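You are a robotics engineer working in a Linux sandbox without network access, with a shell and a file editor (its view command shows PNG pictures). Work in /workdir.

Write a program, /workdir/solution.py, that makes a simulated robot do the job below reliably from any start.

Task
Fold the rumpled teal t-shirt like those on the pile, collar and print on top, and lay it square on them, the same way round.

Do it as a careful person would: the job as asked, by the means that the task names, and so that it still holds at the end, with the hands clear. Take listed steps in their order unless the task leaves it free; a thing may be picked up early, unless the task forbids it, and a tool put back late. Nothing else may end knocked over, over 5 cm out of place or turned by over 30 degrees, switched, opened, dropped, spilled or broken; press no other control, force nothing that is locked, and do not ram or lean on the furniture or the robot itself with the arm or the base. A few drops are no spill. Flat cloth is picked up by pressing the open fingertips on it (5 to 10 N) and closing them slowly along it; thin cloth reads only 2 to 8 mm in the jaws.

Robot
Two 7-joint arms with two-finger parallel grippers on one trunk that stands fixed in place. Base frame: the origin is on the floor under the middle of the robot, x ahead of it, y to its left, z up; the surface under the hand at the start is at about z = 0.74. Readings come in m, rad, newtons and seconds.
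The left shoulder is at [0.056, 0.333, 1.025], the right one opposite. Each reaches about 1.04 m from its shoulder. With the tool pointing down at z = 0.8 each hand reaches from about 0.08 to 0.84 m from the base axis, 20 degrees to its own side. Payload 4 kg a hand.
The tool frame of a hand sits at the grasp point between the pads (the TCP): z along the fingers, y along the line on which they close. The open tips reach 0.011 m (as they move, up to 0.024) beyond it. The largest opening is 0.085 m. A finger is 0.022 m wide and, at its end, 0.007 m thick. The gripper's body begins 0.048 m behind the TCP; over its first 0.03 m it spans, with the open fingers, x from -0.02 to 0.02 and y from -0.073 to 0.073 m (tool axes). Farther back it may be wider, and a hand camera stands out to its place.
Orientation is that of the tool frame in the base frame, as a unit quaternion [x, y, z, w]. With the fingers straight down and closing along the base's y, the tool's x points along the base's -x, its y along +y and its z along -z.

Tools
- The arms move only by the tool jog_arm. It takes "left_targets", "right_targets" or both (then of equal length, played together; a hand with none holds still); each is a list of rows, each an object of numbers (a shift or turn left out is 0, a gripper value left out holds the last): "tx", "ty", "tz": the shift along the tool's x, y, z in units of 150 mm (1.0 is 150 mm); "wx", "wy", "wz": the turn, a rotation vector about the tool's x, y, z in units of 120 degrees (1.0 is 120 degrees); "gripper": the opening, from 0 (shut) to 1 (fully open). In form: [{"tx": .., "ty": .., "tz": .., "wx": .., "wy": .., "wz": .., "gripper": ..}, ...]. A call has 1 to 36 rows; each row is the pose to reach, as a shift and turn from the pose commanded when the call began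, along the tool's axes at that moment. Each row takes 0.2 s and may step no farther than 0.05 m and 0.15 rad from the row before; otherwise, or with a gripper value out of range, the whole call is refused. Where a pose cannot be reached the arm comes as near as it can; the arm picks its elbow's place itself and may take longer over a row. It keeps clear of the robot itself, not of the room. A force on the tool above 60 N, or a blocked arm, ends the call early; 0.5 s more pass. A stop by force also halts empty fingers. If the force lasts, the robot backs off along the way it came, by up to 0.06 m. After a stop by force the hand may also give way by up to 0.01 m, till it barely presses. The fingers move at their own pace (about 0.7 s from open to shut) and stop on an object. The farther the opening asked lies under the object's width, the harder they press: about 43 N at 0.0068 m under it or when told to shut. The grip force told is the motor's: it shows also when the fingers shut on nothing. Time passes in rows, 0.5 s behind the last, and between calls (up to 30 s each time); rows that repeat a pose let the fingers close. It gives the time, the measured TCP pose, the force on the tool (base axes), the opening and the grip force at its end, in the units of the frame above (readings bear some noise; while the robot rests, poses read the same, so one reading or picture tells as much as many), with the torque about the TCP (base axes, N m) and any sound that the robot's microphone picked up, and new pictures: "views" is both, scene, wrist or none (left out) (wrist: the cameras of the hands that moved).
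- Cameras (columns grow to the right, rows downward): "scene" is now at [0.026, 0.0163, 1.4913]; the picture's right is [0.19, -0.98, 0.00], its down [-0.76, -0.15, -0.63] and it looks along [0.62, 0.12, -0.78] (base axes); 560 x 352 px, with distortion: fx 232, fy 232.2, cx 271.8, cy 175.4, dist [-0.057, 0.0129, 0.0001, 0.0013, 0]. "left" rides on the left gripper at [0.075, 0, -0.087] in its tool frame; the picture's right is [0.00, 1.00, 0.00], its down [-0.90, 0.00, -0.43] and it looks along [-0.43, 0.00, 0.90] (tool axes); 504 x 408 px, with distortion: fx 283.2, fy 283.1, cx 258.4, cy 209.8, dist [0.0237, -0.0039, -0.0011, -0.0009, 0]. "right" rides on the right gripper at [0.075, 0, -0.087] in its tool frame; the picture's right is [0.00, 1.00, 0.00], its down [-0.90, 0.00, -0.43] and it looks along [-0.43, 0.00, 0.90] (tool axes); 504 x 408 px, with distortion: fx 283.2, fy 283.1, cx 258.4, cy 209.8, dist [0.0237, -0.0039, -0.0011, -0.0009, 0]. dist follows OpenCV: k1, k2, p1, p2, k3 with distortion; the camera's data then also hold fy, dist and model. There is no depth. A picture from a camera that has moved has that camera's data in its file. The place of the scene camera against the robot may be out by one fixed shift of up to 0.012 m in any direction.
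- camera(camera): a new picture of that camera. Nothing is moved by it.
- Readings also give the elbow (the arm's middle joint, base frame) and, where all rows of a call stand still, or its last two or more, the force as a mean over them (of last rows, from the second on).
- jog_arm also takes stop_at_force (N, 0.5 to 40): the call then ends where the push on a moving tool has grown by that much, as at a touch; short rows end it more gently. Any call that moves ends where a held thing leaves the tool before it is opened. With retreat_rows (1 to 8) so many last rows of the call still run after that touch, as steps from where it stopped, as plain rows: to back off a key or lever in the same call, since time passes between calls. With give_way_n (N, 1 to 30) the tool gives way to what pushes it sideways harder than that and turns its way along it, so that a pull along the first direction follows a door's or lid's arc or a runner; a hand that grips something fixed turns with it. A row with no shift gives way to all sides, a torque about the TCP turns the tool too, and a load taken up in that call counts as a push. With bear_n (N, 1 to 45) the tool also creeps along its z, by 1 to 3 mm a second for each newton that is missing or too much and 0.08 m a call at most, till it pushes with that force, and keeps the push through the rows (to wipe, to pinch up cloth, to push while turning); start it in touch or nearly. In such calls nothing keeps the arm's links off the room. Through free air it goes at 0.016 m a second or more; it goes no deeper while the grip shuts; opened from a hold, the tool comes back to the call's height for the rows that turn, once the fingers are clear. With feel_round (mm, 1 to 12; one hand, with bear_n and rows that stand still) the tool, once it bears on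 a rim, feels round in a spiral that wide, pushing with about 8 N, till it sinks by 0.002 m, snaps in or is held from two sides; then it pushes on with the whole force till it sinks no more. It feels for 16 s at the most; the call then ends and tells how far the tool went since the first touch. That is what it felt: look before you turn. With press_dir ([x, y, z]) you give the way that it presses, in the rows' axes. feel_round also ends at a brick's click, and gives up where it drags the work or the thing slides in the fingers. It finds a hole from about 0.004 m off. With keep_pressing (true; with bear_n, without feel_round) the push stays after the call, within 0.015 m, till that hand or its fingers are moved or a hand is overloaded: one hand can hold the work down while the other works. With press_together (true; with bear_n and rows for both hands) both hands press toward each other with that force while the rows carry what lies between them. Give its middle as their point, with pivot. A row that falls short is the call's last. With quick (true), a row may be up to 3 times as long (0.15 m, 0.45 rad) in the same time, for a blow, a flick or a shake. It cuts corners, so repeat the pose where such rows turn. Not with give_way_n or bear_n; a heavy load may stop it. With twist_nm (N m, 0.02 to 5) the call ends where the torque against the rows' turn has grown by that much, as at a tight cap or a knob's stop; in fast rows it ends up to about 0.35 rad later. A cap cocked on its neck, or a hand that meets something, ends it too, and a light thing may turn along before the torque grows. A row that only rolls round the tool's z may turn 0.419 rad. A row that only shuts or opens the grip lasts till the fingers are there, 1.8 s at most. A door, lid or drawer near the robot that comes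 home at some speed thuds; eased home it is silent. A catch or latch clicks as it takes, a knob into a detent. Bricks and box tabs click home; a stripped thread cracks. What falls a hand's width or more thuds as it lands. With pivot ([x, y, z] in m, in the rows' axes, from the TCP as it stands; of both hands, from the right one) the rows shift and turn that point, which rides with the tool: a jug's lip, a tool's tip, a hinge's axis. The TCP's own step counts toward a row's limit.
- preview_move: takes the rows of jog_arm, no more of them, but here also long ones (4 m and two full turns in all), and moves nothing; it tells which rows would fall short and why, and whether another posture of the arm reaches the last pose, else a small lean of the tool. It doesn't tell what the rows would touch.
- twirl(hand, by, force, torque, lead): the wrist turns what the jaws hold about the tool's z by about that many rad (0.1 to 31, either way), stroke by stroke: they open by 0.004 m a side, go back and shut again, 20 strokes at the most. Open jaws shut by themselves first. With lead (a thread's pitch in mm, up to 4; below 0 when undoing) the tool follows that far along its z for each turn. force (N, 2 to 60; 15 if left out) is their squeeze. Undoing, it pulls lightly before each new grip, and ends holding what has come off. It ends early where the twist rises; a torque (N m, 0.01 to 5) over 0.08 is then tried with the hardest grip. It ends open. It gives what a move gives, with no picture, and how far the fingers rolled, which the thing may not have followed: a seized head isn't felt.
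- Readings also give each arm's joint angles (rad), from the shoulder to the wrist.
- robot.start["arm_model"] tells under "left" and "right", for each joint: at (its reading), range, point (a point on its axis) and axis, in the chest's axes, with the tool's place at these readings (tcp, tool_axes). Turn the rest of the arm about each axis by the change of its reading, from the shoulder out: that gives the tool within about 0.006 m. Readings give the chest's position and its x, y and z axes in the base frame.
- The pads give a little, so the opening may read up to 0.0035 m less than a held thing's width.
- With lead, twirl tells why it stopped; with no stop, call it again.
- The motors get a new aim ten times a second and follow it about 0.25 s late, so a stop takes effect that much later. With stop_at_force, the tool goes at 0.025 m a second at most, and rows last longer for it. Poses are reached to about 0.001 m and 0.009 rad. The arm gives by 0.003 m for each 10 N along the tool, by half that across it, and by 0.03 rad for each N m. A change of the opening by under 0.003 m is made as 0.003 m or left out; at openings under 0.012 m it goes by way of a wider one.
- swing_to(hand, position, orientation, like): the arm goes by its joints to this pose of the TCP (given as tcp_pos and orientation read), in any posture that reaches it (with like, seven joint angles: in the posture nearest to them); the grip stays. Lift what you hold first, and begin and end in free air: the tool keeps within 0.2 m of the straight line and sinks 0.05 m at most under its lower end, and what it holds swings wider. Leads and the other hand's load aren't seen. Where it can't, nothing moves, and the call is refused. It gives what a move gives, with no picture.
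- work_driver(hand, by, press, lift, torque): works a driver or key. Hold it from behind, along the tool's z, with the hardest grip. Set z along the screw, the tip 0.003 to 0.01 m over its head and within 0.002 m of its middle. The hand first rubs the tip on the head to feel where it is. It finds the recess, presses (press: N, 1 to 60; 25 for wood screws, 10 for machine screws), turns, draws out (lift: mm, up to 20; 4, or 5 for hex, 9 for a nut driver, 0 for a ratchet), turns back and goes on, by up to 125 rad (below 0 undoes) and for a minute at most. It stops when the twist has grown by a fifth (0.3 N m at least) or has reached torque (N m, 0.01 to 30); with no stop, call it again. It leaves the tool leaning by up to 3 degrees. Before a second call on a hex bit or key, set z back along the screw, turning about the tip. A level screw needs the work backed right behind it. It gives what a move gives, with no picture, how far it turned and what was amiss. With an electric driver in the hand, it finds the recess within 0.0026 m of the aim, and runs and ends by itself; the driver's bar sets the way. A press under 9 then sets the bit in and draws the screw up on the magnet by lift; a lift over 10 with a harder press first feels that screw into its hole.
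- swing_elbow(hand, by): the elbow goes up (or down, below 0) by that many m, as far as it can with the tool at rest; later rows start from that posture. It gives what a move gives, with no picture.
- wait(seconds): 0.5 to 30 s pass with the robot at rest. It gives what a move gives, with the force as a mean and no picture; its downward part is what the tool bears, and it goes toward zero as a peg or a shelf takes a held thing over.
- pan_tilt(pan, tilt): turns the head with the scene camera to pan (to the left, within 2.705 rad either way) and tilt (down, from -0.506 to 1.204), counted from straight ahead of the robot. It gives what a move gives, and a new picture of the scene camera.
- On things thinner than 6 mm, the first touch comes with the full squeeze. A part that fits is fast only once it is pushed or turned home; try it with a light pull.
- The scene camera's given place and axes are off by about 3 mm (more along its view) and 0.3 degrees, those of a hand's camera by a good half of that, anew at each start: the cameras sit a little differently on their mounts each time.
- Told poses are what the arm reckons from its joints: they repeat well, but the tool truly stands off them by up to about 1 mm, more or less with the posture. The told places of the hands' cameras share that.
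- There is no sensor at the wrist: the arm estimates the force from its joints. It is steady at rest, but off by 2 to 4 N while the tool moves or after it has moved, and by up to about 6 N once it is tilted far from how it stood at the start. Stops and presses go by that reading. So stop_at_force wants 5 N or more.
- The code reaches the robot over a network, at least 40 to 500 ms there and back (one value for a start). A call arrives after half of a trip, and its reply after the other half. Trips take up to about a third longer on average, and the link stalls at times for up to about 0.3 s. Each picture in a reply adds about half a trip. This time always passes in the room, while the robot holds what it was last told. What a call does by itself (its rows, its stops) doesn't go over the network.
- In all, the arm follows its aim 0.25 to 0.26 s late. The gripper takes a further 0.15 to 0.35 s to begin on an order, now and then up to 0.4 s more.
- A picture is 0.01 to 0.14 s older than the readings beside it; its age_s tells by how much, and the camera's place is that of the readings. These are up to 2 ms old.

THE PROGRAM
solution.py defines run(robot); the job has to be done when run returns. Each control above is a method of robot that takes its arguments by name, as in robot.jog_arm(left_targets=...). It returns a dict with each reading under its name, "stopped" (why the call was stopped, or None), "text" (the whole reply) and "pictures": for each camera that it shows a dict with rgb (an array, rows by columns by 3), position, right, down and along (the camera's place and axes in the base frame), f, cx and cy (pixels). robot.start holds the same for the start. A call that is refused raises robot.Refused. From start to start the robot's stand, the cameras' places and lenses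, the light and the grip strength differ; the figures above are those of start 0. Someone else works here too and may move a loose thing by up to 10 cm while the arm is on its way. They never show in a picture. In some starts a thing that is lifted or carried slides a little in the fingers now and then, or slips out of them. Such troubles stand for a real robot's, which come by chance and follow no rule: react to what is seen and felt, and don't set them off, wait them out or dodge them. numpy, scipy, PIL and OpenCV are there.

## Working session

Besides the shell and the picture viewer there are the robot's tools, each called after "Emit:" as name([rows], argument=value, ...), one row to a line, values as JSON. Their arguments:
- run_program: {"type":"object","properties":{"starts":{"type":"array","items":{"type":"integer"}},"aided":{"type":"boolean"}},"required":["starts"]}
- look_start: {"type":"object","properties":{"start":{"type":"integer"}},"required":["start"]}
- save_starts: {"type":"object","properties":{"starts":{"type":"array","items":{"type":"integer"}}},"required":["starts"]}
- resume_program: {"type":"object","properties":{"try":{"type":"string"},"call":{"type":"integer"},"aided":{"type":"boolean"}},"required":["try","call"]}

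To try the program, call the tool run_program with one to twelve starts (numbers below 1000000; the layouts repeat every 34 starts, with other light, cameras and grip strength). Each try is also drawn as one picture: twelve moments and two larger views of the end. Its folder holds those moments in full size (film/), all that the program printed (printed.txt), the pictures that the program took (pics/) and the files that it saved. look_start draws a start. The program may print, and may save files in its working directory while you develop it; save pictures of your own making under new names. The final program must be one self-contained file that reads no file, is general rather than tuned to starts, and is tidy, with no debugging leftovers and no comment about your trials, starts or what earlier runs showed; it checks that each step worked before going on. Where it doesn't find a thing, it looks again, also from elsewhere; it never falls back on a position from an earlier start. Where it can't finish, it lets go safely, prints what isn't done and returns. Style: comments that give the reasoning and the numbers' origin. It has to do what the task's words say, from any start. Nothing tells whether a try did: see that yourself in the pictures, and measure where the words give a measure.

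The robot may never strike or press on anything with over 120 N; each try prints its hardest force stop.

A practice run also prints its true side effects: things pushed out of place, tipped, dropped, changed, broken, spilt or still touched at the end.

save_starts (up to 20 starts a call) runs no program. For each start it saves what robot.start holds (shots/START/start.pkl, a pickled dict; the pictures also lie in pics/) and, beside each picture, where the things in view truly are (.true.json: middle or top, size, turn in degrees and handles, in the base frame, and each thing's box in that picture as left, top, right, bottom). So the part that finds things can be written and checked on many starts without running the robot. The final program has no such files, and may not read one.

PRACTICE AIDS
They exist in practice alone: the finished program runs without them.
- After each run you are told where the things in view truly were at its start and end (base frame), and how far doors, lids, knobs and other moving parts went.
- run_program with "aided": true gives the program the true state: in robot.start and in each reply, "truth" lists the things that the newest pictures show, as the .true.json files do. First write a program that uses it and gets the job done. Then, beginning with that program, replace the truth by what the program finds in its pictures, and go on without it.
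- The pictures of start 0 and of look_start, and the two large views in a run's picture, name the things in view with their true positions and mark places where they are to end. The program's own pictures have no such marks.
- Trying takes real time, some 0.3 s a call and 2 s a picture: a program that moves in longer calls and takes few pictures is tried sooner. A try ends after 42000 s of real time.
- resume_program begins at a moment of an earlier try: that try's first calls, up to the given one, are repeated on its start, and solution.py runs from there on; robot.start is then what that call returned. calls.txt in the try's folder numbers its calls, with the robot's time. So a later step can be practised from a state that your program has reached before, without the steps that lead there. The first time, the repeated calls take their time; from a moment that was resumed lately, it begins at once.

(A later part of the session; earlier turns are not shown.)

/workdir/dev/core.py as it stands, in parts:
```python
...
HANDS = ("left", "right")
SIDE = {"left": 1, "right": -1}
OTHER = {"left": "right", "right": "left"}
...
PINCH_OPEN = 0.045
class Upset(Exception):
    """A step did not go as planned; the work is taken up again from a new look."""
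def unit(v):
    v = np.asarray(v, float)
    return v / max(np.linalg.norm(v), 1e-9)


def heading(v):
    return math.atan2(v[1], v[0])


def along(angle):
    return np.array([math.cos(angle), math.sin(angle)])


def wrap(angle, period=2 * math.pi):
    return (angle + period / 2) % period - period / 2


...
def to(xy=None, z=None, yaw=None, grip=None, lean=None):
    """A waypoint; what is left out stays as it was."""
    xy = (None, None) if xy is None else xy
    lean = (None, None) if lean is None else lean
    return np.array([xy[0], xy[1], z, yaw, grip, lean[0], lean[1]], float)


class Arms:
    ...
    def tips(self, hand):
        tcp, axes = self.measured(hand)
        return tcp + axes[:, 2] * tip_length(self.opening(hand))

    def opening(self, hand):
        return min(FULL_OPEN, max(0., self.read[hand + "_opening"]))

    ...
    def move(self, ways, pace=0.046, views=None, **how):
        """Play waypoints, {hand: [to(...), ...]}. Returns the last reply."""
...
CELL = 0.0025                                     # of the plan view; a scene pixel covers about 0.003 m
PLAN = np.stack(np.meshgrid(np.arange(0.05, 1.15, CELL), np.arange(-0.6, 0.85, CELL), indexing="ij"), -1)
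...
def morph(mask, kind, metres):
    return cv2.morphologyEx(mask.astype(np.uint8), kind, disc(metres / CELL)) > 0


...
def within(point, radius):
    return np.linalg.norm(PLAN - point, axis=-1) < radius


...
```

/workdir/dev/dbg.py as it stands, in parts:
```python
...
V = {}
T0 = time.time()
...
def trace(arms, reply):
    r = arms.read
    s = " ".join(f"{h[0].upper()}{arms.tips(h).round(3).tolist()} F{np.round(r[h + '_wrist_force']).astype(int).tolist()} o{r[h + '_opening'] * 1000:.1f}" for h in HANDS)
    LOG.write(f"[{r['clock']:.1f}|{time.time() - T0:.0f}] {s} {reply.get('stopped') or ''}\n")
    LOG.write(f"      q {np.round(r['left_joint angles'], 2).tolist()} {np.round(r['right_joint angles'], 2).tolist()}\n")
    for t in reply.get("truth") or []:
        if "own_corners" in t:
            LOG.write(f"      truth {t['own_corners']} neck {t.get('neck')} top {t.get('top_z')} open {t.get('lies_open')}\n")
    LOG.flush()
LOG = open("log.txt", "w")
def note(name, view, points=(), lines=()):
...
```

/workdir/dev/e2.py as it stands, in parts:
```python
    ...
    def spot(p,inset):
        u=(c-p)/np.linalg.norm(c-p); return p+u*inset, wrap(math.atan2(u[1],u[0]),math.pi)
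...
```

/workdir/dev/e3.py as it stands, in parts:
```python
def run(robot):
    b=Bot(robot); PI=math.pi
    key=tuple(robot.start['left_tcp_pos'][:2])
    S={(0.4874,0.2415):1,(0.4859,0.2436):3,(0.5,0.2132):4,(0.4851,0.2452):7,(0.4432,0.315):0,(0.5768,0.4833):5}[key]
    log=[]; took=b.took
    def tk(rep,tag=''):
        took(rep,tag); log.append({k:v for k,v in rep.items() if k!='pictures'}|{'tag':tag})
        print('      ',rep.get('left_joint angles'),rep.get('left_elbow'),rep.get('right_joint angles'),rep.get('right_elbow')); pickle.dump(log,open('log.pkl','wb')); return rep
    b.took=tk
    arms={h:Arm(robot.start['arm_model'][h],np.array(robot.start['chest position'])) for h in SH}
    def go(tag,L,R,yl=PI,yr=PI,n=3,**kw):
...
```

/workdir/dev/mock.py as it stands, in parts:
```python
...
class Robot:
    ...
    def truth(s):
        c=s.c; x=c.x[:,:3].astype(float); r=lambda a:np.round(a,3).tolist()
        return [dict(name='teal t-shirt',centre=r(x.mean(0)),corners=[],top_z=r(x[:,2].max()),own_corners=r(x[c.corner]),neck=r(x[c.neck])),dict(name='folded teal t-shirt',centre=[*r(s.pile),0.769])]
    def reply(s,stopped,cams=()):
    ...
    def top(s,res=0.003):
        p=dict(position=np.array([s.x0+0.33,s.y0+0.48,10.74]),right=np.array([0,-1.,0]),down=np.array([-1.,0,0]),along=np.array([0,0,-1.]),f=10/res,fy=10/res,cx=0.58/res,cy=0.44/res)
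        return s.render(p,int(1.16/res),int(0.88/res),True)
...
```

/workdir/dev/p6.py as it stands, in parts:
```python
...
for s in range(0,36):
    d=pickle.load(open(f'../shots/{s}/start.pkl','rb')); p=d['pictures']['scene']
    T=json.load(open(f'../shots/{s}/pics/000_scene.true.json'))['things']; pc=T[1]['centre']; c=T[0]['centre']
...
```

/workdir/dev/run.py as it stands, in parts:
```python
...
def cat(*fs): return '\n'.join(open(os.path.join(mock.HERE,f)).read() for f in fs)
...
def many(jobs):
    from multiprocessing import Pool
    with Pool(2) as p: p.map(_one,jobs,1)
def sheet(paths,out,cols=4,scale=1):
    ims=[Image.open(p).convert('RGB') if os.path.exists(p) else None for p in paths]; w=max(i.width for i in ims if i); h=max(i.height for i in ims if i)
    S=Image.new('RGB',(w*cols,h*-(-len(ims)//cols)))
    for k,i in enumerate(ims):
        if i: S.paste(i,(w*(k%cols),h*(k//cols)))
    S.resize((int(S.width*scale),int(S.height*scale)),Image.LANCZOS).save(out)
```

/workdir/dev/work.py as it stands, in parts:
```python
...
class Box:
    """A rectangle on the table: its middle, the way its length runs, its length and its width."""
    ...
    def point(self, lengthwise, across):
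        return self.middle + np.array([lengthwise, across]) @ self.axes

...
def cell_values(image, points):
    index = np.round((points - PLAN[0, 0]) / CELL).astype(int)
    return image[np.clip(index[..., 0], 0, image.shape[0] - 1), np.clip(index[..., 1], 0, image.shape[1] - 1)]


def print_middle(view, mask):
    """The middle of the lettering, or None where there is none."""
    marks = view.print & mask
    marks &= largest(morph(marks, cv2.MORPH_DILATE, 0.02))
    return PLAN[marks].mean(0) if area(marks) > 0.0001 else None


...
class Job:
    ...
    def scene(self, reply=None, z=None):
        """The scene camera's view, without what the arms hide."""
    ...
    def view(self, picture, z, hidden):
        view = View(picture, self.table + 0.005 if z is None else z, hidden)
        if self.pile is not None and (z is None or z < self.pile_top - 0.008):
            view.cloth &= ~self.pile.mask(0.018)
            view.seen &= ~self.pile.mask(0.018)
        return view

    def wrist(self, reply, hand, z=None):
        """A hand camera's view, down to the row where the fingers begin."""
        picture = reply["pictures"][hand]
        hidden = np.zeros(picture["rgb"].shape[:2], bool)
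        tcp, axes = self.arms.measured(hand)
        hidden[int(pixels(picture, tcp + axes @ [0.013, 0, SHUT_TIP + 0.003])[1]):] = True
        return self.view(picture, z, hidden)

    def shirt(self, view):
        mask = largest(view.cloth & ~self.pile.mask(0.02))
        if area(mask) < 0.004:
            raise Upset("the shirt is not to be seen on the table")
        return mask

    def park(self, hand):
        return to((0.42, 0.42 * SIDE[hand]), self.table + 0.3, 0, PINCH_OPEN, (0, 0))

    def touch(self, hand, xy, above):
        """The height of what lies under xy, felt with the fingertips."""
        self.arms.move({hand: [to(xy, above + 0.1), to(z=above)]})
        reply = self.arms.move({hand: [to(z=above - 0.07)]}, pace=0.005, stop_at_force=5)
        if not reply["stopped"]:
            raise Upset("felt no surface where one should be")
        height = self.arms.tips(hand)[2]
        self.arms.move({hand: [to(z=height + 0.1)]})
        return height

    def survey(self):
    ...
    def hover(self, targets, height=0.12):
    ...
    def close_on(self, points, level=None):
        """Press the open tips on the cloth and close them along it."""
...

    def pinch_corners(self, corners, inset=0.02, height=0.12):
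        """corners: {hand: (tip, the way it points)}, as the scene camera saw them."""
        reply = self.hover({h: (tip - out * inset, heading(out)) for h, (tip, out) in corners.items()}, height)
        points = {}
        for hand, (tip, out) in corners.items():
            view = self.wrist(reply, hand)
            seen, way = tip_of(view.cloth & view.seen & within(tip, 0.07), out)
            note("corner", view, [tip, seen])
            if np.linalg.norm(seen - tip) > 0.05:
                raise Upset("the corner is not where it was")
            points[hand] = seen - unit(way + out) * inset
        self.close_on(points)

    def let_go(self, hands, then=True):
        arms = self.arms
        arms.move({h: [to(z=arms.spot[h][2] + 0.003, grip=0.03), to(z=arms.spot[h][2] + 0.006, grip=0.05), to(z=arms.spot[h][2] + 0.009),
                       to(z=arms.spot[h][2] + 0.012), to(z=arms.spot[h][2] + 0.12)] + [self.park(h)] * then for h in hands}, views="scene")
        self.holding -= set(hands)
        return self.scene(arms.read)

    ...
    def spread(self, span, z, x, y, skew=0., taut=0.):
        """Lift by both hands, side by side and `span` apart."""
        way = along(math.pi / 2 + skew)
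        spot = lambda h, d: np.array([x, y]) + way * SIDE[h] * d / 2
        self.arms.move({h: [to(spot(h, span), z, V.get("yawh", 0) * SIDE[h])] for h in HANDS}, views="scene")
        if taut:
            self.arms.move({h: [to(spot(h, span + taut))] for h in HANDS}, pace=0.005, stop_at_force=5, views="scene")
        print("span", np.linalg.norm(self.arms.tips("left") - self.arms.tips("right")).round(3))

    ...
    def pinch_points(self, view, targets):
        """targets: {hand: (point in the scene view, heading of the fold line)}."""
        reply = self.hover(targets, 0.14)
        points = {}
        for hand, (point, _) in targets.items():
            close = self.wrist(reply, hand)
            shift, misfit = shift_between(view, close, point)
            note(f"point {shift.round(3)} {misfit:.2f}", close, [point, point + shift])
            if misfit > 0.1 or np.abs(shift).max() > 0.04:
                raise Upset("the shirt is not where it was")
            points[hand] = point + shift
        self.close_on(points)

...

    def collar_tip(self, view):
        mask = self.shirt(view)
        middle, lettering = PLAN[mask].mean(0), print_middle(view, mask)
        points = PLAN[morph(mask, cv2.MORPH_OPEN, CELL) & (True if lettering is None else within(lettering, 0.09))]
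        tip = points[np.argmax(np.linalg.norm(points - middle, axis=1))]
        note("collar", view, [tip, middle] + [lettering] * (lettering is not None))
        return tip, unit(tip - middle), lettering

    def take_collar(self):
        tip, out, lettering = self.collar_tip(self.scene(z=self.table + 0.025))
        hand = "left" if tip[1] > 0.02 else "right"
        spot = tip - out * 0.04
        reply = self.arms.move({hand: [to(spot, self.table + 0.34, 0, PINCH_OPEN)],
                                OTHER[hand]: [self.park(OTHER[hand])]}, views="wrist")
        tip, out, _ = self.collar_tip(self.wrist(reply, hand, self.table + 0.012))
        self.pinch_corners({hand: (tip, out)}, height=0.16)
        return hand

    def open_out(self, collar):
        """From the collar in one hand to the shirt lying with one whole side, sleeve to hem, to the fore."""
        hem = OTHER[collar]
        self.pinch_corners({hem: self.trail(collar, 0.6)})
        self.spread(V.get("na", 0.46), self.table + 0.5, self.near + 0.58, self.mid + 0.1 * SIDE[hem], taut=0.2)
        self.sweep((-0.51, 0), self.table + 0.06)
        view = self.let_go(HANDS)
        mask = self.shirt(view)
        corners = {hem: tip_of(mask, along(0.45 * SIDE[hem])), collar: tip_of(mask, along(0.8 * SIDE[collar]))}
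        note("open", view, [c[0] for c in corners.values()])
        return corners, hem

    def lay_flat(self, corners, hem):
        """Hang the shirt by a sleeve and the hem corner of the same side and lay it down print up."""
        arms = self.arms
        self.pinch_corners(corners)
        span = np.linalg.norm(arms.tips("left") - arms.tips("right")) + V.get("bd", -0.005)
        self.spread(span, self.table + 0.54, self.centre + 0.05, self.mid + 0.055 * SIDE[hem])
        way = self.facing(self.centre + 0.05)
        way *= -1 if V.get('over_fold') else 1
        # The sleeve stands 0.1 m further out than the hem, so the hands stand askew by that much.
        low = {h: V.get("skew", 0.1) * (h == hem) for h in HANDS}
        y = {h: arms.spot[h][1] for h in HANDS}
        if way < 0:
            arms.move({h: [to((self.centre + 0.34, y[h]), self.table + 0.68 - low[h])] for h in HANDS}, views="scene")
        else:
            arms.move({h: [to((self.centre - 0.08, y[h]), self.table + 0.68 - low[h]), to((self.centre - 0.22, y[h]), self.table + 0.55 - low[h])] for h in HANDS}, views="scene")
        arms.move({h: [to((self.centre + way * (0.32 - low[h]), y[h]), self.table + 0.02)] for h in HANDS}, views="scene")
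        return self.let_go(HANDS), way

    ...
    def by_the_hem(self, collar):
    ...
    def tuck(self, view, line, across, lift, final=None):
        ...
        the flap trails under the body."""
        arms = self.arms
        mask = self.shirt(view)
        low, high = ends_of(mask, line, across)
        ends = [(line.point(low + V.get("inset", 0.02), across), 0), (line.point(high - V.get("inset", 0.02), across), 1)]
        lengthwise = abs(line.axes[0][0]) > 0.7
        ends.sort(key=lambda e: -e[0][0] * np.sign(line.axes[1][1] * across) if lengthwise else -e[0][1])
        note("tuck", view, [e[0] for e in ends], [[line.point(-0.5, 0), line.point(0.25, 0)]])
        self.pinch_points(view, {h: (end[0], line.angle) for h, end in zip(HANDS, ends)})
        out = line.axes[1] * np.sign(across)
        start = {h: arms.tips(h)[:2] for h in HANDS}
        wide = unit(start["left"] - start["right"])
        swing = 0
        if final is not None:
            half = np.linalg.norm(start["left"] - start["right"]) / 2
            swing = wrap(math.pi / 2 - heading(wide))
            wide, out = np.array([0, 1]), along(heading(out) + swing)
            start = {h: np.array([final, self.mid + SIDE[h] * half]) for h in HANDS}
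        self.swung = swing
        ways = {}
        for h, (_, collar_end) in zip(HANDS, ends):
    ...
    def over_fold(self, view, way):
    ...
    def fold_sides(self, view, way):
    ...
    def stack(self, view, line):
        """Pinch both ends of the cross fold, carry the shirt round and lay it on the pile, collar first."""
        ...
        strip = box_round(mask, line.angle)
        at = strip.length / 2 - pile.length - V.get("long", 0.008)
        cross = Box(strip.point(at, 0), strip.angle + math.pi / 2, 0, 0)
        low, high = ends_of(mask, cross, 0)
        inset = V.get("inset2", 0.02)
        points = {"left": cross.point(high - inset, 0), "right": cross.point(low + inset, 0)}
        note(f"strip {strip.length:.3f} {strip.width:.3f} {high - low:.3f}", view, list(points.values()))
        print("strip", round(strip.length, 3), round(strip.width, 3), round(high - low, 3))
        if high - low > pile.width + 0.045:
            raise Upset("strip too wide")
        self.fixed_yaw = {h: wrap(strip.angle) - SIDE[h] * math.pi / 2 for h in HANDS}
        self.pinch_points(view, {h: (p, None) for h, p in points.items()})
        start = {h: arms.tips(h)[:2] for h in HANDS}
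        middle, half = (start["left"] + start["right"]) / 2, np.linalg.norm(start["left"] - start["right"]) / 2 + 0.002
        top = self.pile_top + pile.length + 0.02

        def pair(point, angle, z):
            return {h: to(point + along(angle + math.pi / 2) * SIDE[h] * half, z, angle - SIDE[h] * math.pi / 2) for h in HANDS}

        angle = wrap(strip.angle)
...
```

```bash
cd /workdir/dev && python - <<'E'
s=open('work.py').read()
a=s.index("        spot = tip - out * 0.04\n"); b=s.index("        self.pinch_corners({hand: (tip, out)}, height=0.16)")
s=s[:a]+"        self.arms.move({OTHER[hand]: [self.park(OTHER[hand])], hand: [to(z=self.table + 0.3)]})\n"+s[b:]
s=s.replace("""            return {h: to(point + along(angle + math.pi / 2) * SIDE[h] * half, z, angle - SIDE[h] * math.pi / 2) for h in HANDS}
""","""            # Fingers that point toward the wall keep the wrist and the elbow away from it.
            lean = (0, 0.25 * np.clip((point[1] - middle[1]) / (pile.middle[1] - middle[1]), 0, 1))
            return {h: to(point + along(angle + math.pi / 2) * SIDE[h] * half, z, angle + roll[h], lean=lean) for h in HANDS}
""")
s=s.replace("""        self.fixed_yaw = {h: wrap(strip.angle) - SIDE[h] * math.pi / 2 for h in HANDS}
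""","""        roll = {h: -SIDE[h] * math.pi / 2 + V.get("roll", 0) * SIDE[h] for h in HANDS}
        if V.get("stack_along"):
            roll = {h: 0 for h in HANDS}
        self.fixed_yaw = {h: wrap(strip.angle) + roll[h] for h in HANDS}
""")
s=s.replace("""        self.pinch_points(view, {h: (end[0], line.angle) for h, end in zip(HANDS, ends)})
        out = line.axes[1] * np.sign(across)
        start = {h: arms.tips(h)[:2] for h in HANDS}
        wide = unit(start["left"] - start["right"])
""","""        self.pinch_points(view, {h: (end[0], line.angle + V.get("cross", 0)) for h, end in zip(HANDS, ends)})
        out = line.axes[1] * np.sign(across)
        start = {h: arms.tips(h)[:2] for h in HANDS}
        wide = unit(start["left"] - start["right"])
        if V.get("taut"):
            arms.move({h: [to(z=self.table + 0.02)] for h in HANDS})
            arms.move({h: [to(start[h] + wide * SIDE[h] * 0.025)] for h in HANDS}, pace=0.004, stop_at_force=5)
            print("taut", np.round([(arms.tips(h)[:2] - start[h]) @ wide for h in HANDS], 3))
            start = {h: arms.tips(h)[:2] - wide * SIDE[h] * 0.003 for h in HANDS}
""")
open('work.py','w').write(s)
E
grep -n "yaw_for" -A5 work.py | head -12
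cat > offc.py <<'E'
import json,pickle,numpy as np,sys,os,re,glob
from PIL import Image
def load(p):
    d=json.load(open(p+'.json')); d={k:(np.array(v) if isinstance(v,list) else v) for k,v in d.items()}; d['rgb']=np.array(Image.open(p+'.png').convert('RGB')); return d
def program(*fs):
    g={}; cwd=os.getcwd(); src='\n'.join(open('/workdir/dev/'+f).read() for f in fs or ('core.py','dbg.py','work.py')); os.makedirs('/tmp/o',exist_ok=True); os.chdir('/tmp/o'); exec(compile(src,'sol','exec'),g); return g
if __name__=='__main__':
    g=program(); globals().update(g)
    for s in range(12):
        f=sorted(glob.glob(f'/workdir/runs/007_start{s}/pics/01[23]_scene.json'))[0][:-5]; pic=load(f)
        tr=json.load(open(f'/workdir/shots/{s}/pics/000_scene.true.json'))['things']
        j=Job.__new__(Job); j.table=0.74; j.pile=Box(tr[1]['centre'][:2],0,0.36,0.28); j.pile_top=0.779
        tip,out,l=j.collar_tip(j.view(pic,0.765,None)); n=np.array(tr[0]['neck'][:2]); o=unit(n-tr[0]['centre'][:2])
        print(s,(tip-n).round(3),'radial',round((tip-n)@o,3),'side',round(float(o[0]*(tip-n)[1]-o[1]*(tip-n)[0]),3),round(math.degrees(wrap(heading(out)-heading(o)))))
E
python offc.py
```

```text
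189:    def yaw_for(self, hand, angle):
190-        """Of the two headings that close the fingers across `angle`, the one nearer to straight out."""
191-        if angle is None:
192-            return self.fixed_yaw[hand]
193-        return wrap(angle - V.get("yaw0", 0.2) * SIDE[hand], math.pi) + V.get("yaw0", 0.2) * SIDE[hand]
194-
--
198:            down = to(xy, self.table + height / 2, self.yaw_for(hand, angle), V.get("open", PINCH_OPEN), (0, 0))
199-            # A leaning hand backs off along its fingers, or they would hide the place from its camera.
200-            fingers = tool_pose(hand, down)[1][:, 2]
201-            ways[hand] = [to(xy + fingers[:2] / fingers[2] * height, self.table + height, down[3], down[4], (0, 0))]
202-        return self.arms.move(ways, views="both")Traceback (most recent call last):
  File "/workdir/dev/offc.py", line 10, in <module>
    f=sorted(glob.glob(f'/workdir/runs/007_start{s}/pics/01[23]_scene.json'))[0][:-5]; pic=load(f)
      ~~~~~~~~~~~~~~~~~~~~~~~~~~~~~~~~~~~~~~~~~~~~~~~~~~~~~~~~~~~~~~~~~~~~~~~^^^
IndexError: list index out of range
```

```bash
cd /workdir/dev && ls ../runs/007_start0/pics | grep png | tr '\n' ' '; cat ../runs/007_start0/calls.txt | head -14 | tr '\n' ';'; sed -i "s#sorted(glob.glob(f'/workdir/runs/007_start{s}/pics/01\[23\]_scene.json'))\[0\]#sorted(glob.glob(f'/workdir/runs/007_start{s}/pics/*_scene.json'))[3]#" offc.py; python offc.py
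```

```text
000_left.png 000_right.png 000_scene.png 005_scene.png 006_scene.png 015_left.png 015_right.png 016_scene.png 017_left.png 017_right.png 018_left.png 018_scene.png 020_scene.png 021_scene.png 022_scene.png 023_scene.png 024_scene.png 025_scene.png 027_left.png 027_right.png 027_scene.png 029_left.png 029_right.png 030_scene.png 031_left.png 031_right.png 031_scene.png 032_left.png 032_right.png 032_scene.png 034_left.png 034_right.png 034_scene.png 035_scene.png 038_left.png 038_right.png 038_scene.png 039_scene.png 040_left.png 040_right.png 040_scene.png 1 8.2 s swing_to;2 16.1 s swing_to;3 17.2 s pan_tilt;4 19.5 s jog_arm;5 22.2 s jog_arm;6 24.1 s jog_arm;7 25.5 s jog_arm;8 29.0 s jog_arm;9 31.7 s jog_arm;10 32.9 s jog_arm;11 35.7 s jog_arm;12 36.1 s camera;13 39.9 s jog_arm;14 42.4 s jog_arm;0 [-0.009 -0.012] radial 0.012 side 0.009 -1
1 [-0.008  0.005] radial -0.008 side -0.006 -10
2 [ 0.018 -0.003] radial 0.018 side 0.001 -3
3 [-0.002 -0.012] radial -0.006 side 0.01 6
4 [ 0.001 -0.005] radial -0.005 side 0.002 3
5 [-0.023 -0.001] radial 0.015 side 0.018 8
6 [-0.008 -0.009] radial -0.001 side -0.012 -12
7 [0.08  0.002] radial 0.002 side -0.08 -26
8 [ 0.009 -0.001] radial -0.009 side -0.0 -1
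9 [0.006 0.025] radial -0.012 side 0.023 2
10 [-0.    -0.014] radial -0.012 side 0.007 4
11 [ 0.005 -0.011] radial 0.008 side -0.008 -11
```

```bash
cd /workdir/dev && python -c "
from run import *
import glob
P=sorted(glob.glob('/tmp/o/n*_collar.png'))[:12]
ims=[Image.open(p).crop((150,110,370,330)).resize((400,400),Image.LANCZOS) for p in P]
S=Image.new('RGB',(400*4,400*3))
for k,i in enumerate(ims): S.paste(i,(400*(k%4),400*(k//4)))
S.save('t.png')"
```

```text
(no output)
```

View /workdir/dev/t.png

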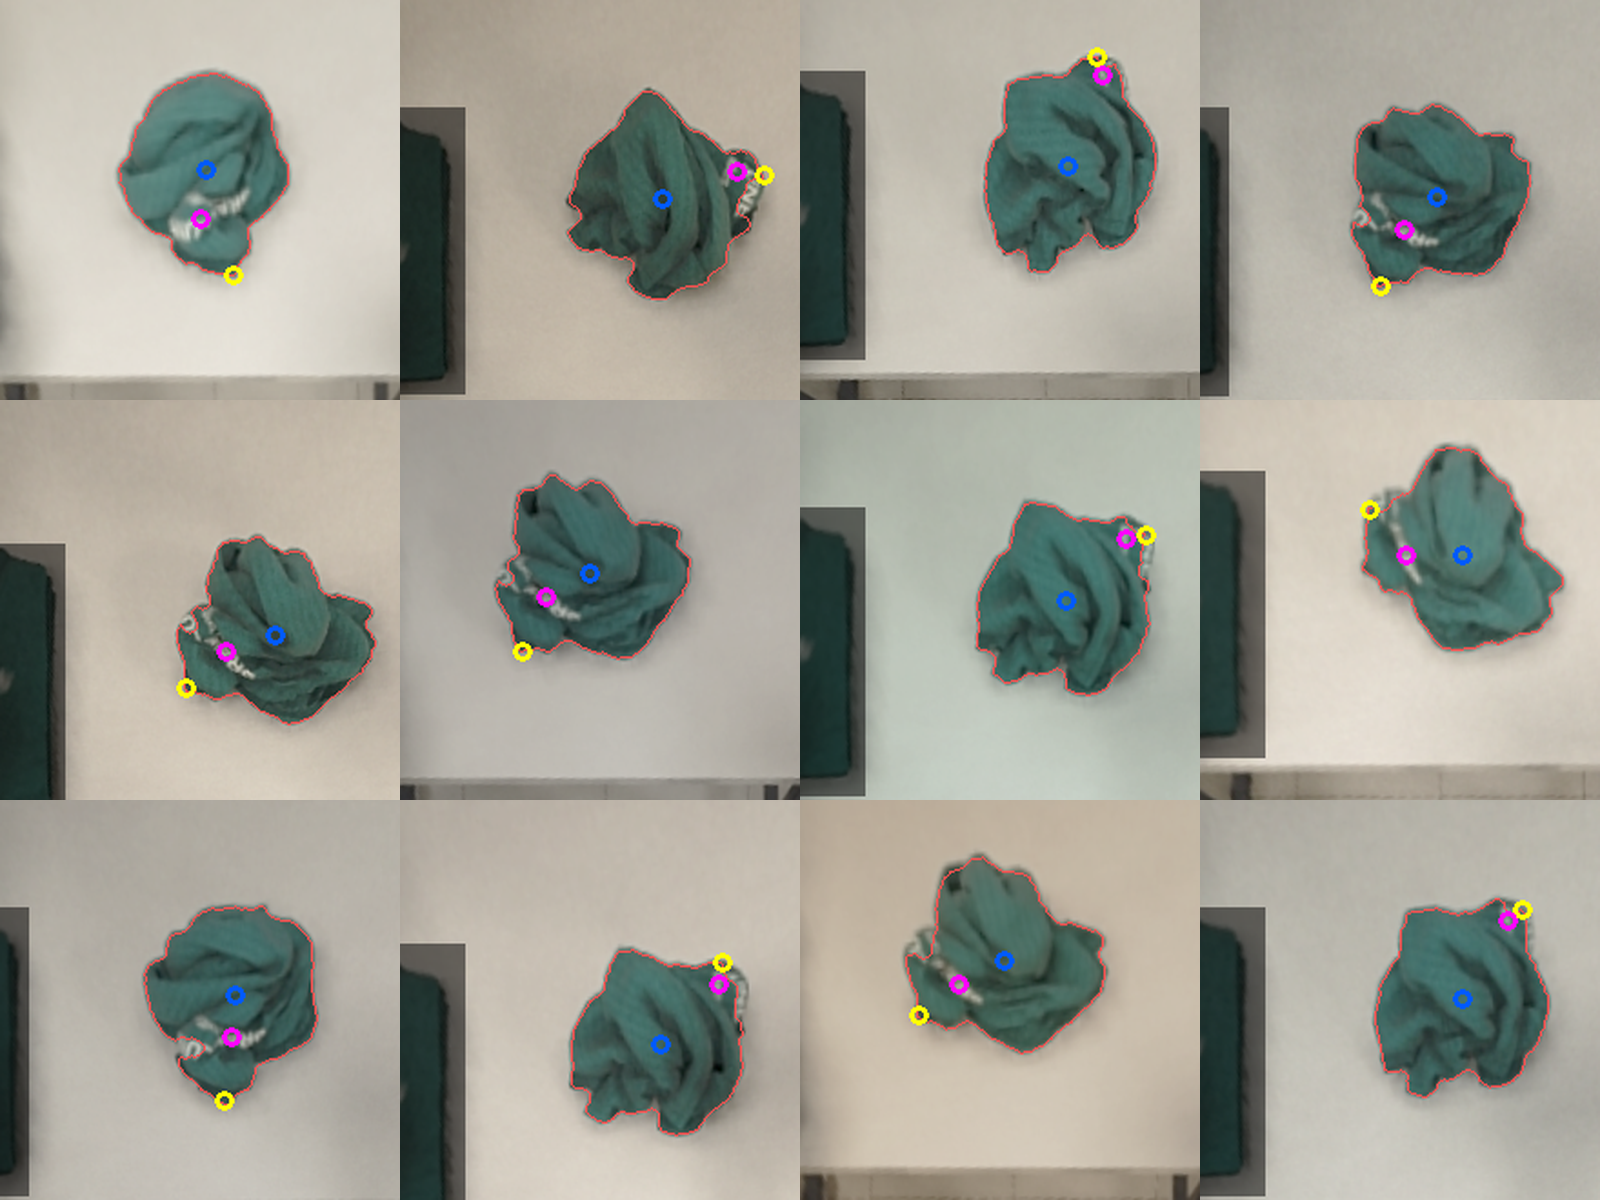

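```bash
cd /workdir/dev && python - <<'E'
s=open('work.py').read()
a=s.index("    def collar_tip(self, view):"); b=s.index("    def open_out(self, collar):")
s=s[:a]+'''    def take_collar(self):
        """Pinch the tip of the lobe that bears the print: the collar lies just beyond the lettering."""
        view = self.scene(z=self.table + 0.025)
        mask = self.shirt(view)
        middle, lettering = PLAN[mask].mean(0), print_middle(view, mask)
        tip = farthest(mask & (True if lettering is None else within(lettering, 0.09)), middle)
        note("collar", view, [tip, middle] + [lettering] * (lettering is not None))
        hand = "left" if tip[1] > 0.02 else "right"
        # Seen from outside, what stands high falls inward, and the outline is that of the flat tip.
        out = unit(tip - middle)
        lean = np.array([0.15, 0]) - 0.25 * out
        reply = self.arms.move({hand: [to(tip + 0.12 * out - [0.075, 0] + 0.11 * lean, self.table + 0.28, 0, PINCH_OPEN, lean)],
                                OTHER[hand]: [self.park(OTHER[hand])]}, views="wrist")
        view = self.wrist(reply, hand)
        tip = farthest(view.cloth & view.seen & within(tip, 0.1), middle)
        note("collar", view, [tip, middle])
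        self.pinch_corners({hand: (tip, unit(tip - middle))}, height=0.16, doubt=0.025)
        return hand

'''+s[b:]
s=s.replace("def pinch_corners(self, corners, inset=0.02, height=0.12):","def pinch_corners(self, corners, inset=0.02, height=0.12, doubt=0.05):")
s=s.replace("within(tip, 0.07), out)","within(tip, doubt + 0.01), out)").replace("np.linalg.norm(seen - tip) > 0.05:","np.linalg.norm(seen - tip) > doubt:")
open('work.py','w').write(s)
s=open('core.py').read()
s+='''

def farthest(mask, middle):
    points = PLAN[morph(mask, cv2.MORPH_OPEN, CELL)]
    if len(points) < 20:
        raise Upset("no cloth where a corner should be")
    return points[np.argmax(np.linalg.norm(points - middle, axis=1))]
'''
open('core.py','w').write(s)
E
python - <<'E'
import pickle
for s in range(36): print(s,tuple(pickle.load(open(f'/workdir/shots/{s}/start.pkl','rb'))['left_tcp_pos'][:2]),end='; ')
E
cat > x3.py <<'E'
def run(robot):
    import traceback
    V.update(VARIANTS.get(tuple(robot.start['left_tcp_pos'][:2]),{})); print(V)
    job=Job(robot); job.survey(); arms=job.arms
    late=lambda t: time.time()-T0>t
    def truth(): return [t for t in arms.read.get('truth') or [] if 'own_corners' in t][0]
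    def failed(e):
        print('FAILED',round(arms.read['clock']),repr(e)[:160],[f.name for f in traceback.extract_tb(e.__traceback__)][1:])
        z=max(arms.spot[h][2] for h in job.holding) if job.holding else 0
        try:
            if z>job.table+0.12:
                h=sorted(job.holding,key=lambda h:-arms.opening(h))[0]
                arms.move({k:[to(grip=0.05),job.park(k)] if k!=h else [to(),to((job.centre,job.mid+0.25*SIDE[h]),job.table+0.05)] for k in HANDS},views='scene')
                return job.let_go([h])
            return job.let_go(HANDS)
        except Upset as e: print('again',e)
        finally: job.holding=set()
        return job.scene()
    def twice(f):
        def g(*a,**k):
            try: return f(*a,**k)
            except Upset as e:
                if 'nothing' not in str(e): raise
                print('RETRY',e); pts=a[0]; V['sink']=0; V['shares']=(1,0.8,0.6,0.4,0.2,0)
                arms.move({h:[to(grip=PINCH_OPEN),to(z=job.table+0.015),to(z=job.table+0.03)] for h in pts})
                return f(*a,**k)
        return g
    job.close_on=twice(job.close_on)
    def mark(n): print(n,'clock',round(arms.read['clock']),'real',round(time.time()-T0)); LOG.write(f'== {n}\n')
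    way=-1
    try:
        if hasattr(robot,'c'):
            c=robot.c; n=c.x[c.near(0,0.085,1),:2].astype(float); ctr=c.x[:,:2].mean(0)
            h='left' if n[1]>job.mid else 'right'
            job.hover({h:(n,heading(n-ctr))}); job.close_on({h:n})
        else: h=job.take_collar()
        mark('collar')
        if V.get('hem'): view,way=job.by_the_hem(h)
        else:
            corners,hem=job.open_out(h); mark('open')
            view,way=job.lay_flat(corners,hem)
    except Exception as e: view=failed(e)
    for k in range(2):
        mark('flat'); t=truth(); note('laid',view,t['own_corners']); print('open',t.get('lies_open'))
        c=np.array(t['own_corners'])[:,:2]; d=lambda i,j: round(float(np.linalg.norm(c[i]-c[j])),3)
        print('hem',d(0,1),'span',d(2,3),'sides',d(0,3),d(1,2),'diag',d(0,2),d(1,3))
        up=print_middle(view,job.shirt(view)) is not None
        if min(d(0,2),d(1,3))>0.6 and d(0,1)>0.36 and up!=bool(V.get('over_fold')) or late(4200) or k: break
        try:
            mask=job.shirt(view); inside=ndimage.distance_transform_edt(mask)*CELL; mid=PLAN[mask].mean(0)
            pairs=[(0,3),(1,2)] if not hasattr(robot,'c') else min([[(0,3),(1,2)],[(0,2),(1,3)]],key=lambda p:sum(np.linalg.norm(robot.c.U[robot.c.corner[i]]-robot.c.U[robot.c.corner[j]]) for i,j in p))
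            i,j=min(pairs,key=lambda p:sum(cell_values(inside,c[list(p)]))*3+max(0,max(c[list(p),0])-0.85)+max(0,0.3-abs(c[p[0],1]-c[p[1],1])))
            hem='left' if c[i,1]>c[j,1] else 'right'; print('relay',i,j)
            V['span']=0.42
            view,way=job.lay_flat({hem:(c[i],unit(c[i]-mid)),OTHER[hem]:(c[j],unit(c[j]-mid))},hem)
        except Exception as e: view=failed(e)
    if late(5000): return
    try:
        if V.get('over_fold'): job.over_fold(view,way); return mark('end')
        view,line=job.fold_sides(view,way); mark('strip')
        if not late(6000): job.stack(view,line)
    except Exception as e: failed(e)
    mark('end')
E
python - <<'E'
s=open('/workdir/dev/work.py').read()
s=s.replace("""        self.spread(span, self.table + 0.54, self.centre + 0.05, self.mid + 0.055 * SIDE[hem])
""","""        self.spread(min(span, 0.38), self.table + 0.54, self.centre + 0.05, self.mid + 0.055 * SIDE[hem], taut=0.16)
""")
s=s.replace("""        print("span", np.linalg""","""            span = np.linalg.norm(self.arms.tips("left") - self.arms.tips("right"))
            self.arms.move({h: [to(spot(h, span - V.get("ease", 0.012)))] for h in HANDS})
        print("span", np.linalg""")
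s=s.replace("if high - low > pile.width + 0.045:","if high - low > pile.width + 0.07:")
open('/workdir/dev/work.py','w').write(s)
E
```

```text
0 (0.4432, 0.315); 1 (0.4874, 0.2415); 2 (0.4652, 0.2806); 3 (0.4859, 0.2436); 4 (0.5, 0.2132); 5 (0.5768, 0.4833); 6 (0.5474, 0.3047); 7 (0.4851, 0.2452); 8 (0.4831, 0.2484); 9 (0.4777, 0.2585); 10 (0.4813, 0.4025); 11 (0.5392, 0.3208); 12 (0.4193, 0.1903); 13 (0.4722, 0.2691); 14 (0.5031, 0.2058); 15 (0.4553, 0.2978); 16 (0.5173, 0.2874); 17 (0.4685, 0.2752); 18 (0.4883, 0.2386); 19 (0.5063, 0.198); 20 (0.4823, 0.2492); 21 (0.486, 0.2422); 22 (0.4957, 0.2233); 23 (0.5435, 0.3828); 24 (0.4266, 0.1716); 25 (0.5561, 0.2904); 26 (0.4951, 0.224); 27 (0.4692, 0.274); 28 (0.5077, 0.1943); 29 (0.4183, 0.193); 30 (0.4801, 0.2543); 31 (0.4924, 0.231); 32 (0.489, 0.2374); 33 (0.4944, 0.2264); 34 (0.5052, 0.4147); 35 (0.471, 0.2711); 
```

```bash
cd /workdir/dev && python - <<'E'
import pickle
s=open('work.py').read()
s=s.replace("""        self.spread(min(span, 0.38), self.table + 0.54, self.centre + 0.05, self.mid + 0.055 * SIDE[hem], taut=0.16)
""","""        print("pinched", round(span, 3))
        self.spread(V.get("span", np.clip(span, 0.4, 0.48)), self.table + 0.54, self.centre + 0.05, self.mid + 0.055 * SIDE[hem])
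""")
open('work.py','w').write(s)
B=dict(shares=(1,0.7,0.35,0)); S=dict(sink=0.0075,shares=(1,0.85,0.7,0.55,0.4,0.25,0.1,0,0))
H=1.5708
T={0:dict(B),1:dict(B,full=1,span=0.44),2:dict(S,pull=0.012),3:dict(S,over_fold=1,span=0.44),4:dict(B,hem=1),5:dict(S,hem=1,pull=0.012),
6:dict(B,taut=1,span=0.46),7:dict(B,over_fold=1),8:dict(S,full=1,pull=0.01,stack_along=1),9:dict(B,hem=1,taut=1,stack_along=1),10:dict(B,hemlift=0.14,pull=0.008,span=0.44),11:dict(B,cross=H,stack_along=1,pull=0.0)}
open('var.py','w').write('VARIANTS='+repr({tuple(pickle.load(open(f'../shots/{s}/start.pkl','rb'))['left_tcp_pos'][:2]):v for s,v in T.items()})+'\n')
E
cat > j.py <<'E'
from run import *
import glob,sys
J=[(int(a),k%4) for k,a in enumerate(sys.argv[1:])]
many([((cat('core.py','dbg.py','work.py','var.py','x3.py'),s,h),dict(bend=0.02,aided=True)) for s,h in J])
P=[]
for s,h in J:
    print(open(f'/tmp/m/{s}_{h}/printed.txt').read()); f=[a for a in sorted(glob.glob(f'/tmp/m/{s}_{h}/n*.png')) if a.split('_')[-1][:-4] in('open','over','tuck','strip','end')]; P+=(f+['']*5)[:5]+[f'/tmp/m/{s}_{h}/top.png']
sheet(P,'/workdir/dev/t.png',6,0.55)
E
time python j.py 6 7 9 11 8 0
```

```text
{}
fill 0.63 0.94
table [ 0.74   0.245 -0.365] pile [0.779 0.449 0.466 0.    0.377 0.288]
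collar clock 38 real 12
span 0.508
open clock 64 real 80
pinched 0.378
span 0.4
flat clock 82 real 126
open None
hem 0.193 span 0.197 sides 0.424 0.384 diag 0.387 0.325
relay 0 3
pinched 0.405
span 0.42
flat clock 102 real 172
open None
hem 0.25 span 0.524 sides 0.472 0.458 diag 0.571 0.607
even 0.907 angle -94 area 0.247
FAILED 106 Upset('the shirt is not where it was') ['fold_sides', 'tuck', 'pinch_points']
end clock 110 real 185
END clock 110 active 67 real 185

{}
fill 0.7 0.94
table [ 0.74   0.298 -0.37 ] pile [0.779 0.5   0.466 0.    0.38  0.288]
collar clock 38 real 12
span 0.528
open clock 64 real 79
  !!MOCK 68.7 overstretched by 0.062
pinched 0.395
  !!MOCK 69.4 overstretched by 0.064
span 0.4
  !!MOCK 72.6 overstretched by 0.060
  !!MOCK 74.8 overstretched by 0.077
  !!MOCK 79.8 overstretched by 0.067
flat clock 83 real 119
open None
hem 0.414 span 0.59 sides 0.341 0.487 diag 0.72 0.558
relay 0 3
pinched 0.362
  !!MOCK 91.1 overstretched by 0.066
span 0.42
  !!MOCK 92.5 overstretched by 0.088
  !!MOCK 94.7 overstretched by 0.101
  !!MOCK 99.6 overstretched by 0.093
flat clock 103 real 162
open None
hem 0.397 span 0.519 sides 0.351 0.343 diag 0.58 0.562
even 0.925 angle 95 area 0.217
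edge bow [-0.03, -0.02, -0.011, -0.002, 0.002, 0.006, 0.01, 0.013, 0.015, 0.016, 0.015, 0.014, 0.013, 0.01, 0.001, -0.005, 0.008, 0.02, 0.007, -0.08]
strip clock 134 real 223
strip 0.592 0.348 0.305
end clock 159 real 279
END clock 159 active 96 real 279

{}
fill 0.71 0.92
table [ 0.74   0.2   -0.368] pile [0.779 0.4   0.466 0.    0.38  0.288]
collar clock 39 real 13
span 0.518
open clock 64 real 78
pinched 0.408
span 0.408
flat clock 83 real 120
open None
hem 0.396 span 0.569 sides 0.443 0.445 diag 0.589 0.706
relay 1 2
  !!MOCK 86.7 overstretched by 0.071
pinched 0.435
  !!MOCK 88.1 overstretched by 0.083
span 0.42
  !!MOCK 91.7 overstretched by 0.079
  !!MOCK 93.7 overstretched by 0.098
  !!MOCK 98.4 overstretched by 0.080
flat clock 102 real 145
open None
hem 0.385 span 0.58 sides 0.477 0.438 diag 0.593 0.717
even 0.941 angle -97 area 0.274
edge bow [0.008, 0.004, 0.001, -0.001, -0.002, -0.002, -0.001, -0.001, -0.003, -0.004, -0.003, -0.002, -0.002, -0.002, -0.0, -0.0, -0.002, 0.001, 0.005, 0.007]
strip clock 134 real 176
strip 0.616 0.324 0.314
end clock 158 real 206
END clock 158 active 93 real 206

{}
fill 0.73 0.94
table [ 0.74   0.25  -0.368] pile [0.779 0.447 0.466 0.    0.38  0.288]
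collar clock 39 real 13
span 0.458
open clock 63 real 59
FAILED 66 Upset('no cloth where a corner should be') ['lay_flat', 'pinch_corners', 'tip_of']
flat clock 69 real 64
open None
hem 0.042 span 0.395 sides 0.259 0.304 diag 0.335 0.229
relay 1 2
FAILED 72 Upset('no cloth where a corner should be') ['lay_flat', 'pinch_corners', 'tip_of']
flat clock 75 real 65
open None
hem 0.042 span 0.395 sides 0.259 0.304 diag 0.335 0.229
FAILED 75 Upset('the print is not on top') ['fold_sides']
end clock 78 real 65
END clock 78 active 30 real 65

{}
fill 0.67 0.92
table [ 0.74   0.25  -0.318] pile [0.779 0.447 0.516 0.    0.38  0.288]
collar clock 39 real 7
span 0.498
open clock 64 real 48
pinched 0.434
span 0.434
flat clock 83 real 69
open None
hem 0.367 span 0.518 sides 0.495 0.48 diag 0.655 0.653
even 0.906 angle 91 area 0.226
edge bow [-0.003, -0.001, -0.002, -0.002, 0.0, 0.005, 0.0, 0.002, 0.002, 0.002, 0.001, 0.004, 0.001, -0.002, -0.002, -0.0, -0.005, -0.006, -0.001, 0.006]
strip clock 114 real 103
strip 0.584 0.363 0.353
FAILED 119 Upset('the shirt is not where it was') ['stack', 'pinch_points']
end clock 126 real 104
END clock 126 active 61 real 104

{}
fill 0.71 0.85
table [ 0.74   0.298 -0.265] pile [0.779 0.499 0.566 0.    0.377 0.287]
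collar clock 39 real 8
span 0.508
open clock 65 real 46
pinched 0.413
span 0.413
  !!MOCK 74.6 overstretched by 0.061
  !!MOCK 76.4 overstretched by 0.065
flat clock 85 real 67
open None
hem 0.405 span 0.57 sides 0.436 0.435 diag 0.652 0.645
even 0.947 angle -89 area 0.245
edge bow [0.014, 0.009, 0.01, 0.01, 0.008, 0.001, -0.003, -0.008, -0.01, -0.014, -0.016, -0.016, -0.015, -0.017, -0.012, -0.002, 0.009, 0.014, 0.017, 0.023]
strip clock 116 real 100
strip 0.615 0.357 0.348
  !!MOCK 120.7 arms close together (np.float64(0.011071361643750471), 1, 1)
  !!MOCK 121.4 arms close together (np.float64(0.011071361643750471), 1, 1)
  !!MOCK 124.9 arms close together (np.float64(0.014342283402071845), 1, 1)
end clock 140 real 130
END clock 140 active 75 real 130

real	8m53.579s
user	16m12.608s
sys	0m1.320s
```

```bash
cd /workdir/dev && python - <<'E'
s=open('x3.py').read()
s=s.replace("V.update(VARIANTS.get(tuple(robot.start['left_tcp_pos'][:2]),{})); print(V)","V.update(VARIANTS[min(VARIANTS,key=lambda k:np.linalg.norm(np.array(k)-robot.start['left_tcp_pos'][:2]))]); print(V)")
s=s.replace("V['span']=0.42","V['span']=0.44")
open('x3.py','w').write(s)
s=open('work.py').read()
s=s.replace("""                raise Upset("the shirt is not where it was")
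            points[hand] = point + shift""","""                print("MISFIT", shift, misfit)
                shift = shift * 0
            points[hand] = point + shift""")
open('work.py','w').write(s)
E
time python j.py 9 7 11 6
```

```text
{'shares': (1, 0.7, 0.35, 0), 'hem': 1, 'taut': 1, 'stack_along': 1}
fill 0.63 0.92
table [ 0.74  0.2  -0.37] pile [0.779 0.4   0.466 0.    0.38  0.288]
collar clock 38 real 8
span 0.518
span 0.348
FAILED 74 KeyError('scene') ['by_the_hem', 'facing']
flat clock 80 real 100
open None
hem 0.192 span 0.282 sides 0.108 0.201 diag 0.264 0.127
relay 0 3
  !!MOCK 82.7 arms close together (np.float64(-0.026735443523203884), 3, 3)
  !!MOCK 83.4 arms close together (np.float64(-0.026735443523203884), 3, 3)
  !!MOCK 84.6 arms close together (np.float64(-0.05110884640622201), 1, 1)
pinched 0.045
  !!MOCK 86.0 arms close together (np.float64(-0.051023940811663705), 1, 1)
  !!MOCK 86.3 overstretched by 0.062
span 0.44
  !!MOCK 89.7 overstretched by 0.446
  !!MOCK 91.6 overstretched by 0.462
  !!MOCK 96.4 overstretched by 0.451
flat clock 100 real 153
open None
hem 0.174 span 0.395 sides 0.127 0.215 diag 0.388 0.214
FAILED 100 Upset('the print is not on top') ['fold_sides']
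end clock 102 real 160
END clock 102 active 67 real 160

{'shares': (1, 0.7, 0.35, 0), 'over_fold': 1}
fill 0.7 0.94
table [ 0.74   0.298 -0.37 ] pile [0.779 0.5   0.466 0.    0.38  0.288]
collar clock 38 real 11
span 0.528
open clock 64 real 67
  !!MOCK 67.7 overstretched by 0.066
pinched 0.408
  !!MOCK 68.6 overstretched by 0.074
span 0.408
  !!MOCK 71.8 overstretched by 0.068
  !!MOCK 74.4 overstretched by 0.083
  !!MOCK 78.4 overstretched by 0.081
flat clock 83 real 93
open None
hem 0.439 span 0.465 sides 0.335 0.382 diag 0.608 0.543
relay 1 2
pinched 0.372
  !!MOCK 90.9 overstretched by 0.061
span 0.44
  !!MOCK 91.5 overstretched by 0.061
  !!MOCK 93.7 overstretched by 0.073
  !!MOCK 98.6 overstretched by 0.067
flat clock 102 real 124
open None
hem 0.428 span 0.505 sides 0.451 0.413 diag 0.606 0.663
even 0.9616900885858727
end clock 124 real 169
END clock 124 active 73 real 169

{'shares': (1, 0.7, 0.35, 0), 'cross': 1.5708, 'stack_along': 1, 'pull': 0.0}
fill 0.7 0.93
table [ 0.74   0.248 -0.363] pile [0.779 0.449 0.466 0.    0.377 0.288]
collar clock 38 real 14
span 0.528
open clock 63 real 79
pinched 0.462
span 0.462
flat clock 82 real 125
open None
hem 0.419 span 0.555 sides 0.478 0.482 diag 0.708 0.652
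even 0.957 angle 93 area 0.269
edge bow [-0.023, -0.013, -0.005, -0.0, 0.005, 0.007, 0.01, 0.015, 0.015, 0.015, 0.015, 0.013, -0.002, -0.012, -0.015, -0.02, -0.007, -0.002, 0.0, 0.005]
strip clock 108 real 183
strip 0.616 0.349 0.332
end clock 129 real 217
END clock 129 active 74 real 217

{'shares': (1, 0.7, 0.35, 0), 'taut': 1, 'span': 0.46}
fill 0.74 0.93
table [ 0.74   0.245 -0.368] pile [0.779 0.447 0.466 0.    0.38  0.288]
collar clock 38 real 12
span 0.458
open clock 62 real 78
pinched 0.405
  !!MOCK 68.6 overstretched by 0.065
span 0.46
  !!MOCK 69.8 overstretched by 0.082
  !!MOCK 72.2 overstretched by 0.081
  !!MOCK 76.2 overstretched by 0.091
flat clock 80 real 128
open None
hem 0.04 span 0.62 sides 0.49 0.49 diag 0.497 0.45
relay 0 3
  !!MOCK 85.7 overstretched by 0.060
pinched 0.459
  !!MOCK 86.3 overstretched by 0.060
span 0.44
flat clock 100 real 171
open None
hem 0.033 span 0.641 sides 0.495 0.505 diag 0.537 0.481
even 0.959 angle -111 area 0.198
taut [ 0.025 -0.025]
edge bow [-0.082, -0.054, -0.036, -0.01, 0.025, 0.043, 0.042, 0.042, 0.038, 0.035, 0.029, 0.024, 0.019, 0.014, 0.004, -0.005, -0.015, -0.027, -0.037, -0.047]
taut [ 0.007 -0.007]
strip clock 135 real 224
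strip 0.589 0.383 0.358
FAILED 135 Upset('strip too wide') ['stack']
end clock 137 real 224
END clock 137 active 78 real 224

real	6m41.830s
user	12m30.764s
sys	0m1.598s
```

```bash
cd /workdir/dev && python - <<'E'
s=open('work.py').read()
s=s.replace("""pace=0.005, stop_at_force=5, views="scene")
            span =""","""pace=0.005, stop_at_force=5)
            span =""")
s=s.replace("""span - V.get("ease", 0.012)))] for h in HANDS})""","""span - V.get("ease", 0.012)))] for h in HANDS}, views="scene")""")
open('work.py','w').write(s)
E
sed -n '/def spread/,/def sweep/p' work.py; time python j.py 9 4 | cut -c1-150; cat core.py dbg.py work.py var.py x3.py > ../solution.py
```

```text
    def spread(self, span, z, x, y, skew=0., taut=0.):
        """Lift by both hands, side by side and `span` apart."""
        way = along(math.pi / 2 + skew)
        spot = lambda h, d: np.array([x, y]) + way * SIDE[h] * d / 2
        self.arms.move({h: [to(spot(h, span), z, V.get("yawh", 0) * SIDE[h])] for h in HANDS}, views="scene")
        if taut:
            self.arms.move({h: [to(spot(h, span + taut))] for h in HANDS}, pace=0.005, stop_at_force=5)
            span = np.linalg.norm(self.arms.tips("left") - self.arms.tips("right"))
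            self.arms.move({h: [to(spot(h, span - V.get("ease", 0.012)))] for h in HANDS}, views="scene")
        print("span", np.linalg.norm(self.arms.tips("left") - self.arms.tips("right")).round(3))

    def sweep(self, travel, z, pace=0.046):
{'shares': (1, 0.7, 0.35, 0), 'hem': 1, 'taut': 1, 'stack_along': 1}
fill 0.63 0.92
table [ 0.74  0.2  -0.37] pile [0.779 0.4   0.466 0.    0.38  0.288]
collar clock 38 real 8
span 0.518
span 0.348
flat clock 83 real 115
open None
hem 0.34 span 0.262 sides 0.378 0.517 diag 0.612 0.422
relay 1 2
  !!MOCK 86.3 arms close together (np.float64(-0.00295048280599728), 2, 0)
  !!MOCK 87.0 arms close together (np.float64(-0.00295048280599728), 2, 0)
  !!MOCK 88.2 arms close together (np.float64(0.00015226856045614384), 1, 0)
pinched 0.506
  !!MOCK 89.6 arms close together (np.float64(0.000785656275710124), 1, 0)
span 0.44
flat clock 104 real 156
open None
hem 0.237 span 0.605 sides 0.463 0.466 diag 0.637 0.557
even 0.942 angle -93 area 0.258
taut [ 0.011 -0.011]
edge bow [0.038, 0.026, 0.009, -0.003, -0.016, -0.028, -0.03, -0.027, -0.022, -0.012, 0.004, 0.011, 0.012, 0.014, 0.013, 0.01, 0.005, 0.001, -0.002, -
taut [ 0.011 -0.011]
strip clock 138 real 221
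strip 0.612 0.353 0.328
end clock 159 real 266
END clock 159 active 102 real 266

{'shares': (1, 0.7, 0.35, 0), 'hem': 1}
fill 0.71 0.94
table [ 0.74   0.198 -0.368] pile [0.779 0.4   0.466 0.    0.38  0.288]
collar clock 38 real 7
span 0.488
  !!MOCK 71.2 overstretched by 0.064
  !!MOCK 72.6 overstretched by 0.136
  !!MOCK 73.4 overstretched by 0.146
span 0.338
  !!MOCK 74.2 overstretched by 0.134
  !!MOCK 76.0 overstretched by 0.133
  !!MOCK 80.3 overstretched by 0.132
flat clock 84 real 120
open None
hem 0.217 span 0.426 sides 0.462 0.396 diag 0.564 0.473
relay 0 3
pinched 0.422
span 0.44
flat clock 104 real 162
open None
hem 0.281 span 0.578 sides 0.434 0.499 diag 0.629 0.602
even 0.952 angle 91 area 0.244
edge bow [-0.031, -0.015, -0.003, 0.002, 0.005, 0.008, 0.01, 0.013, 0.013, 0.01, 0.008, 0.008, 0.006, 0.001, -0.004, 0.003, 0.008, -0.009, -0.014, -0.
strip clock 134 real 223
strip 0.607 0.345 0.31
end clock 158 real 269
END clock 158 active 99 real 269

real	4m33.423s
user	8m50.260s
sys	0m0.778s
```

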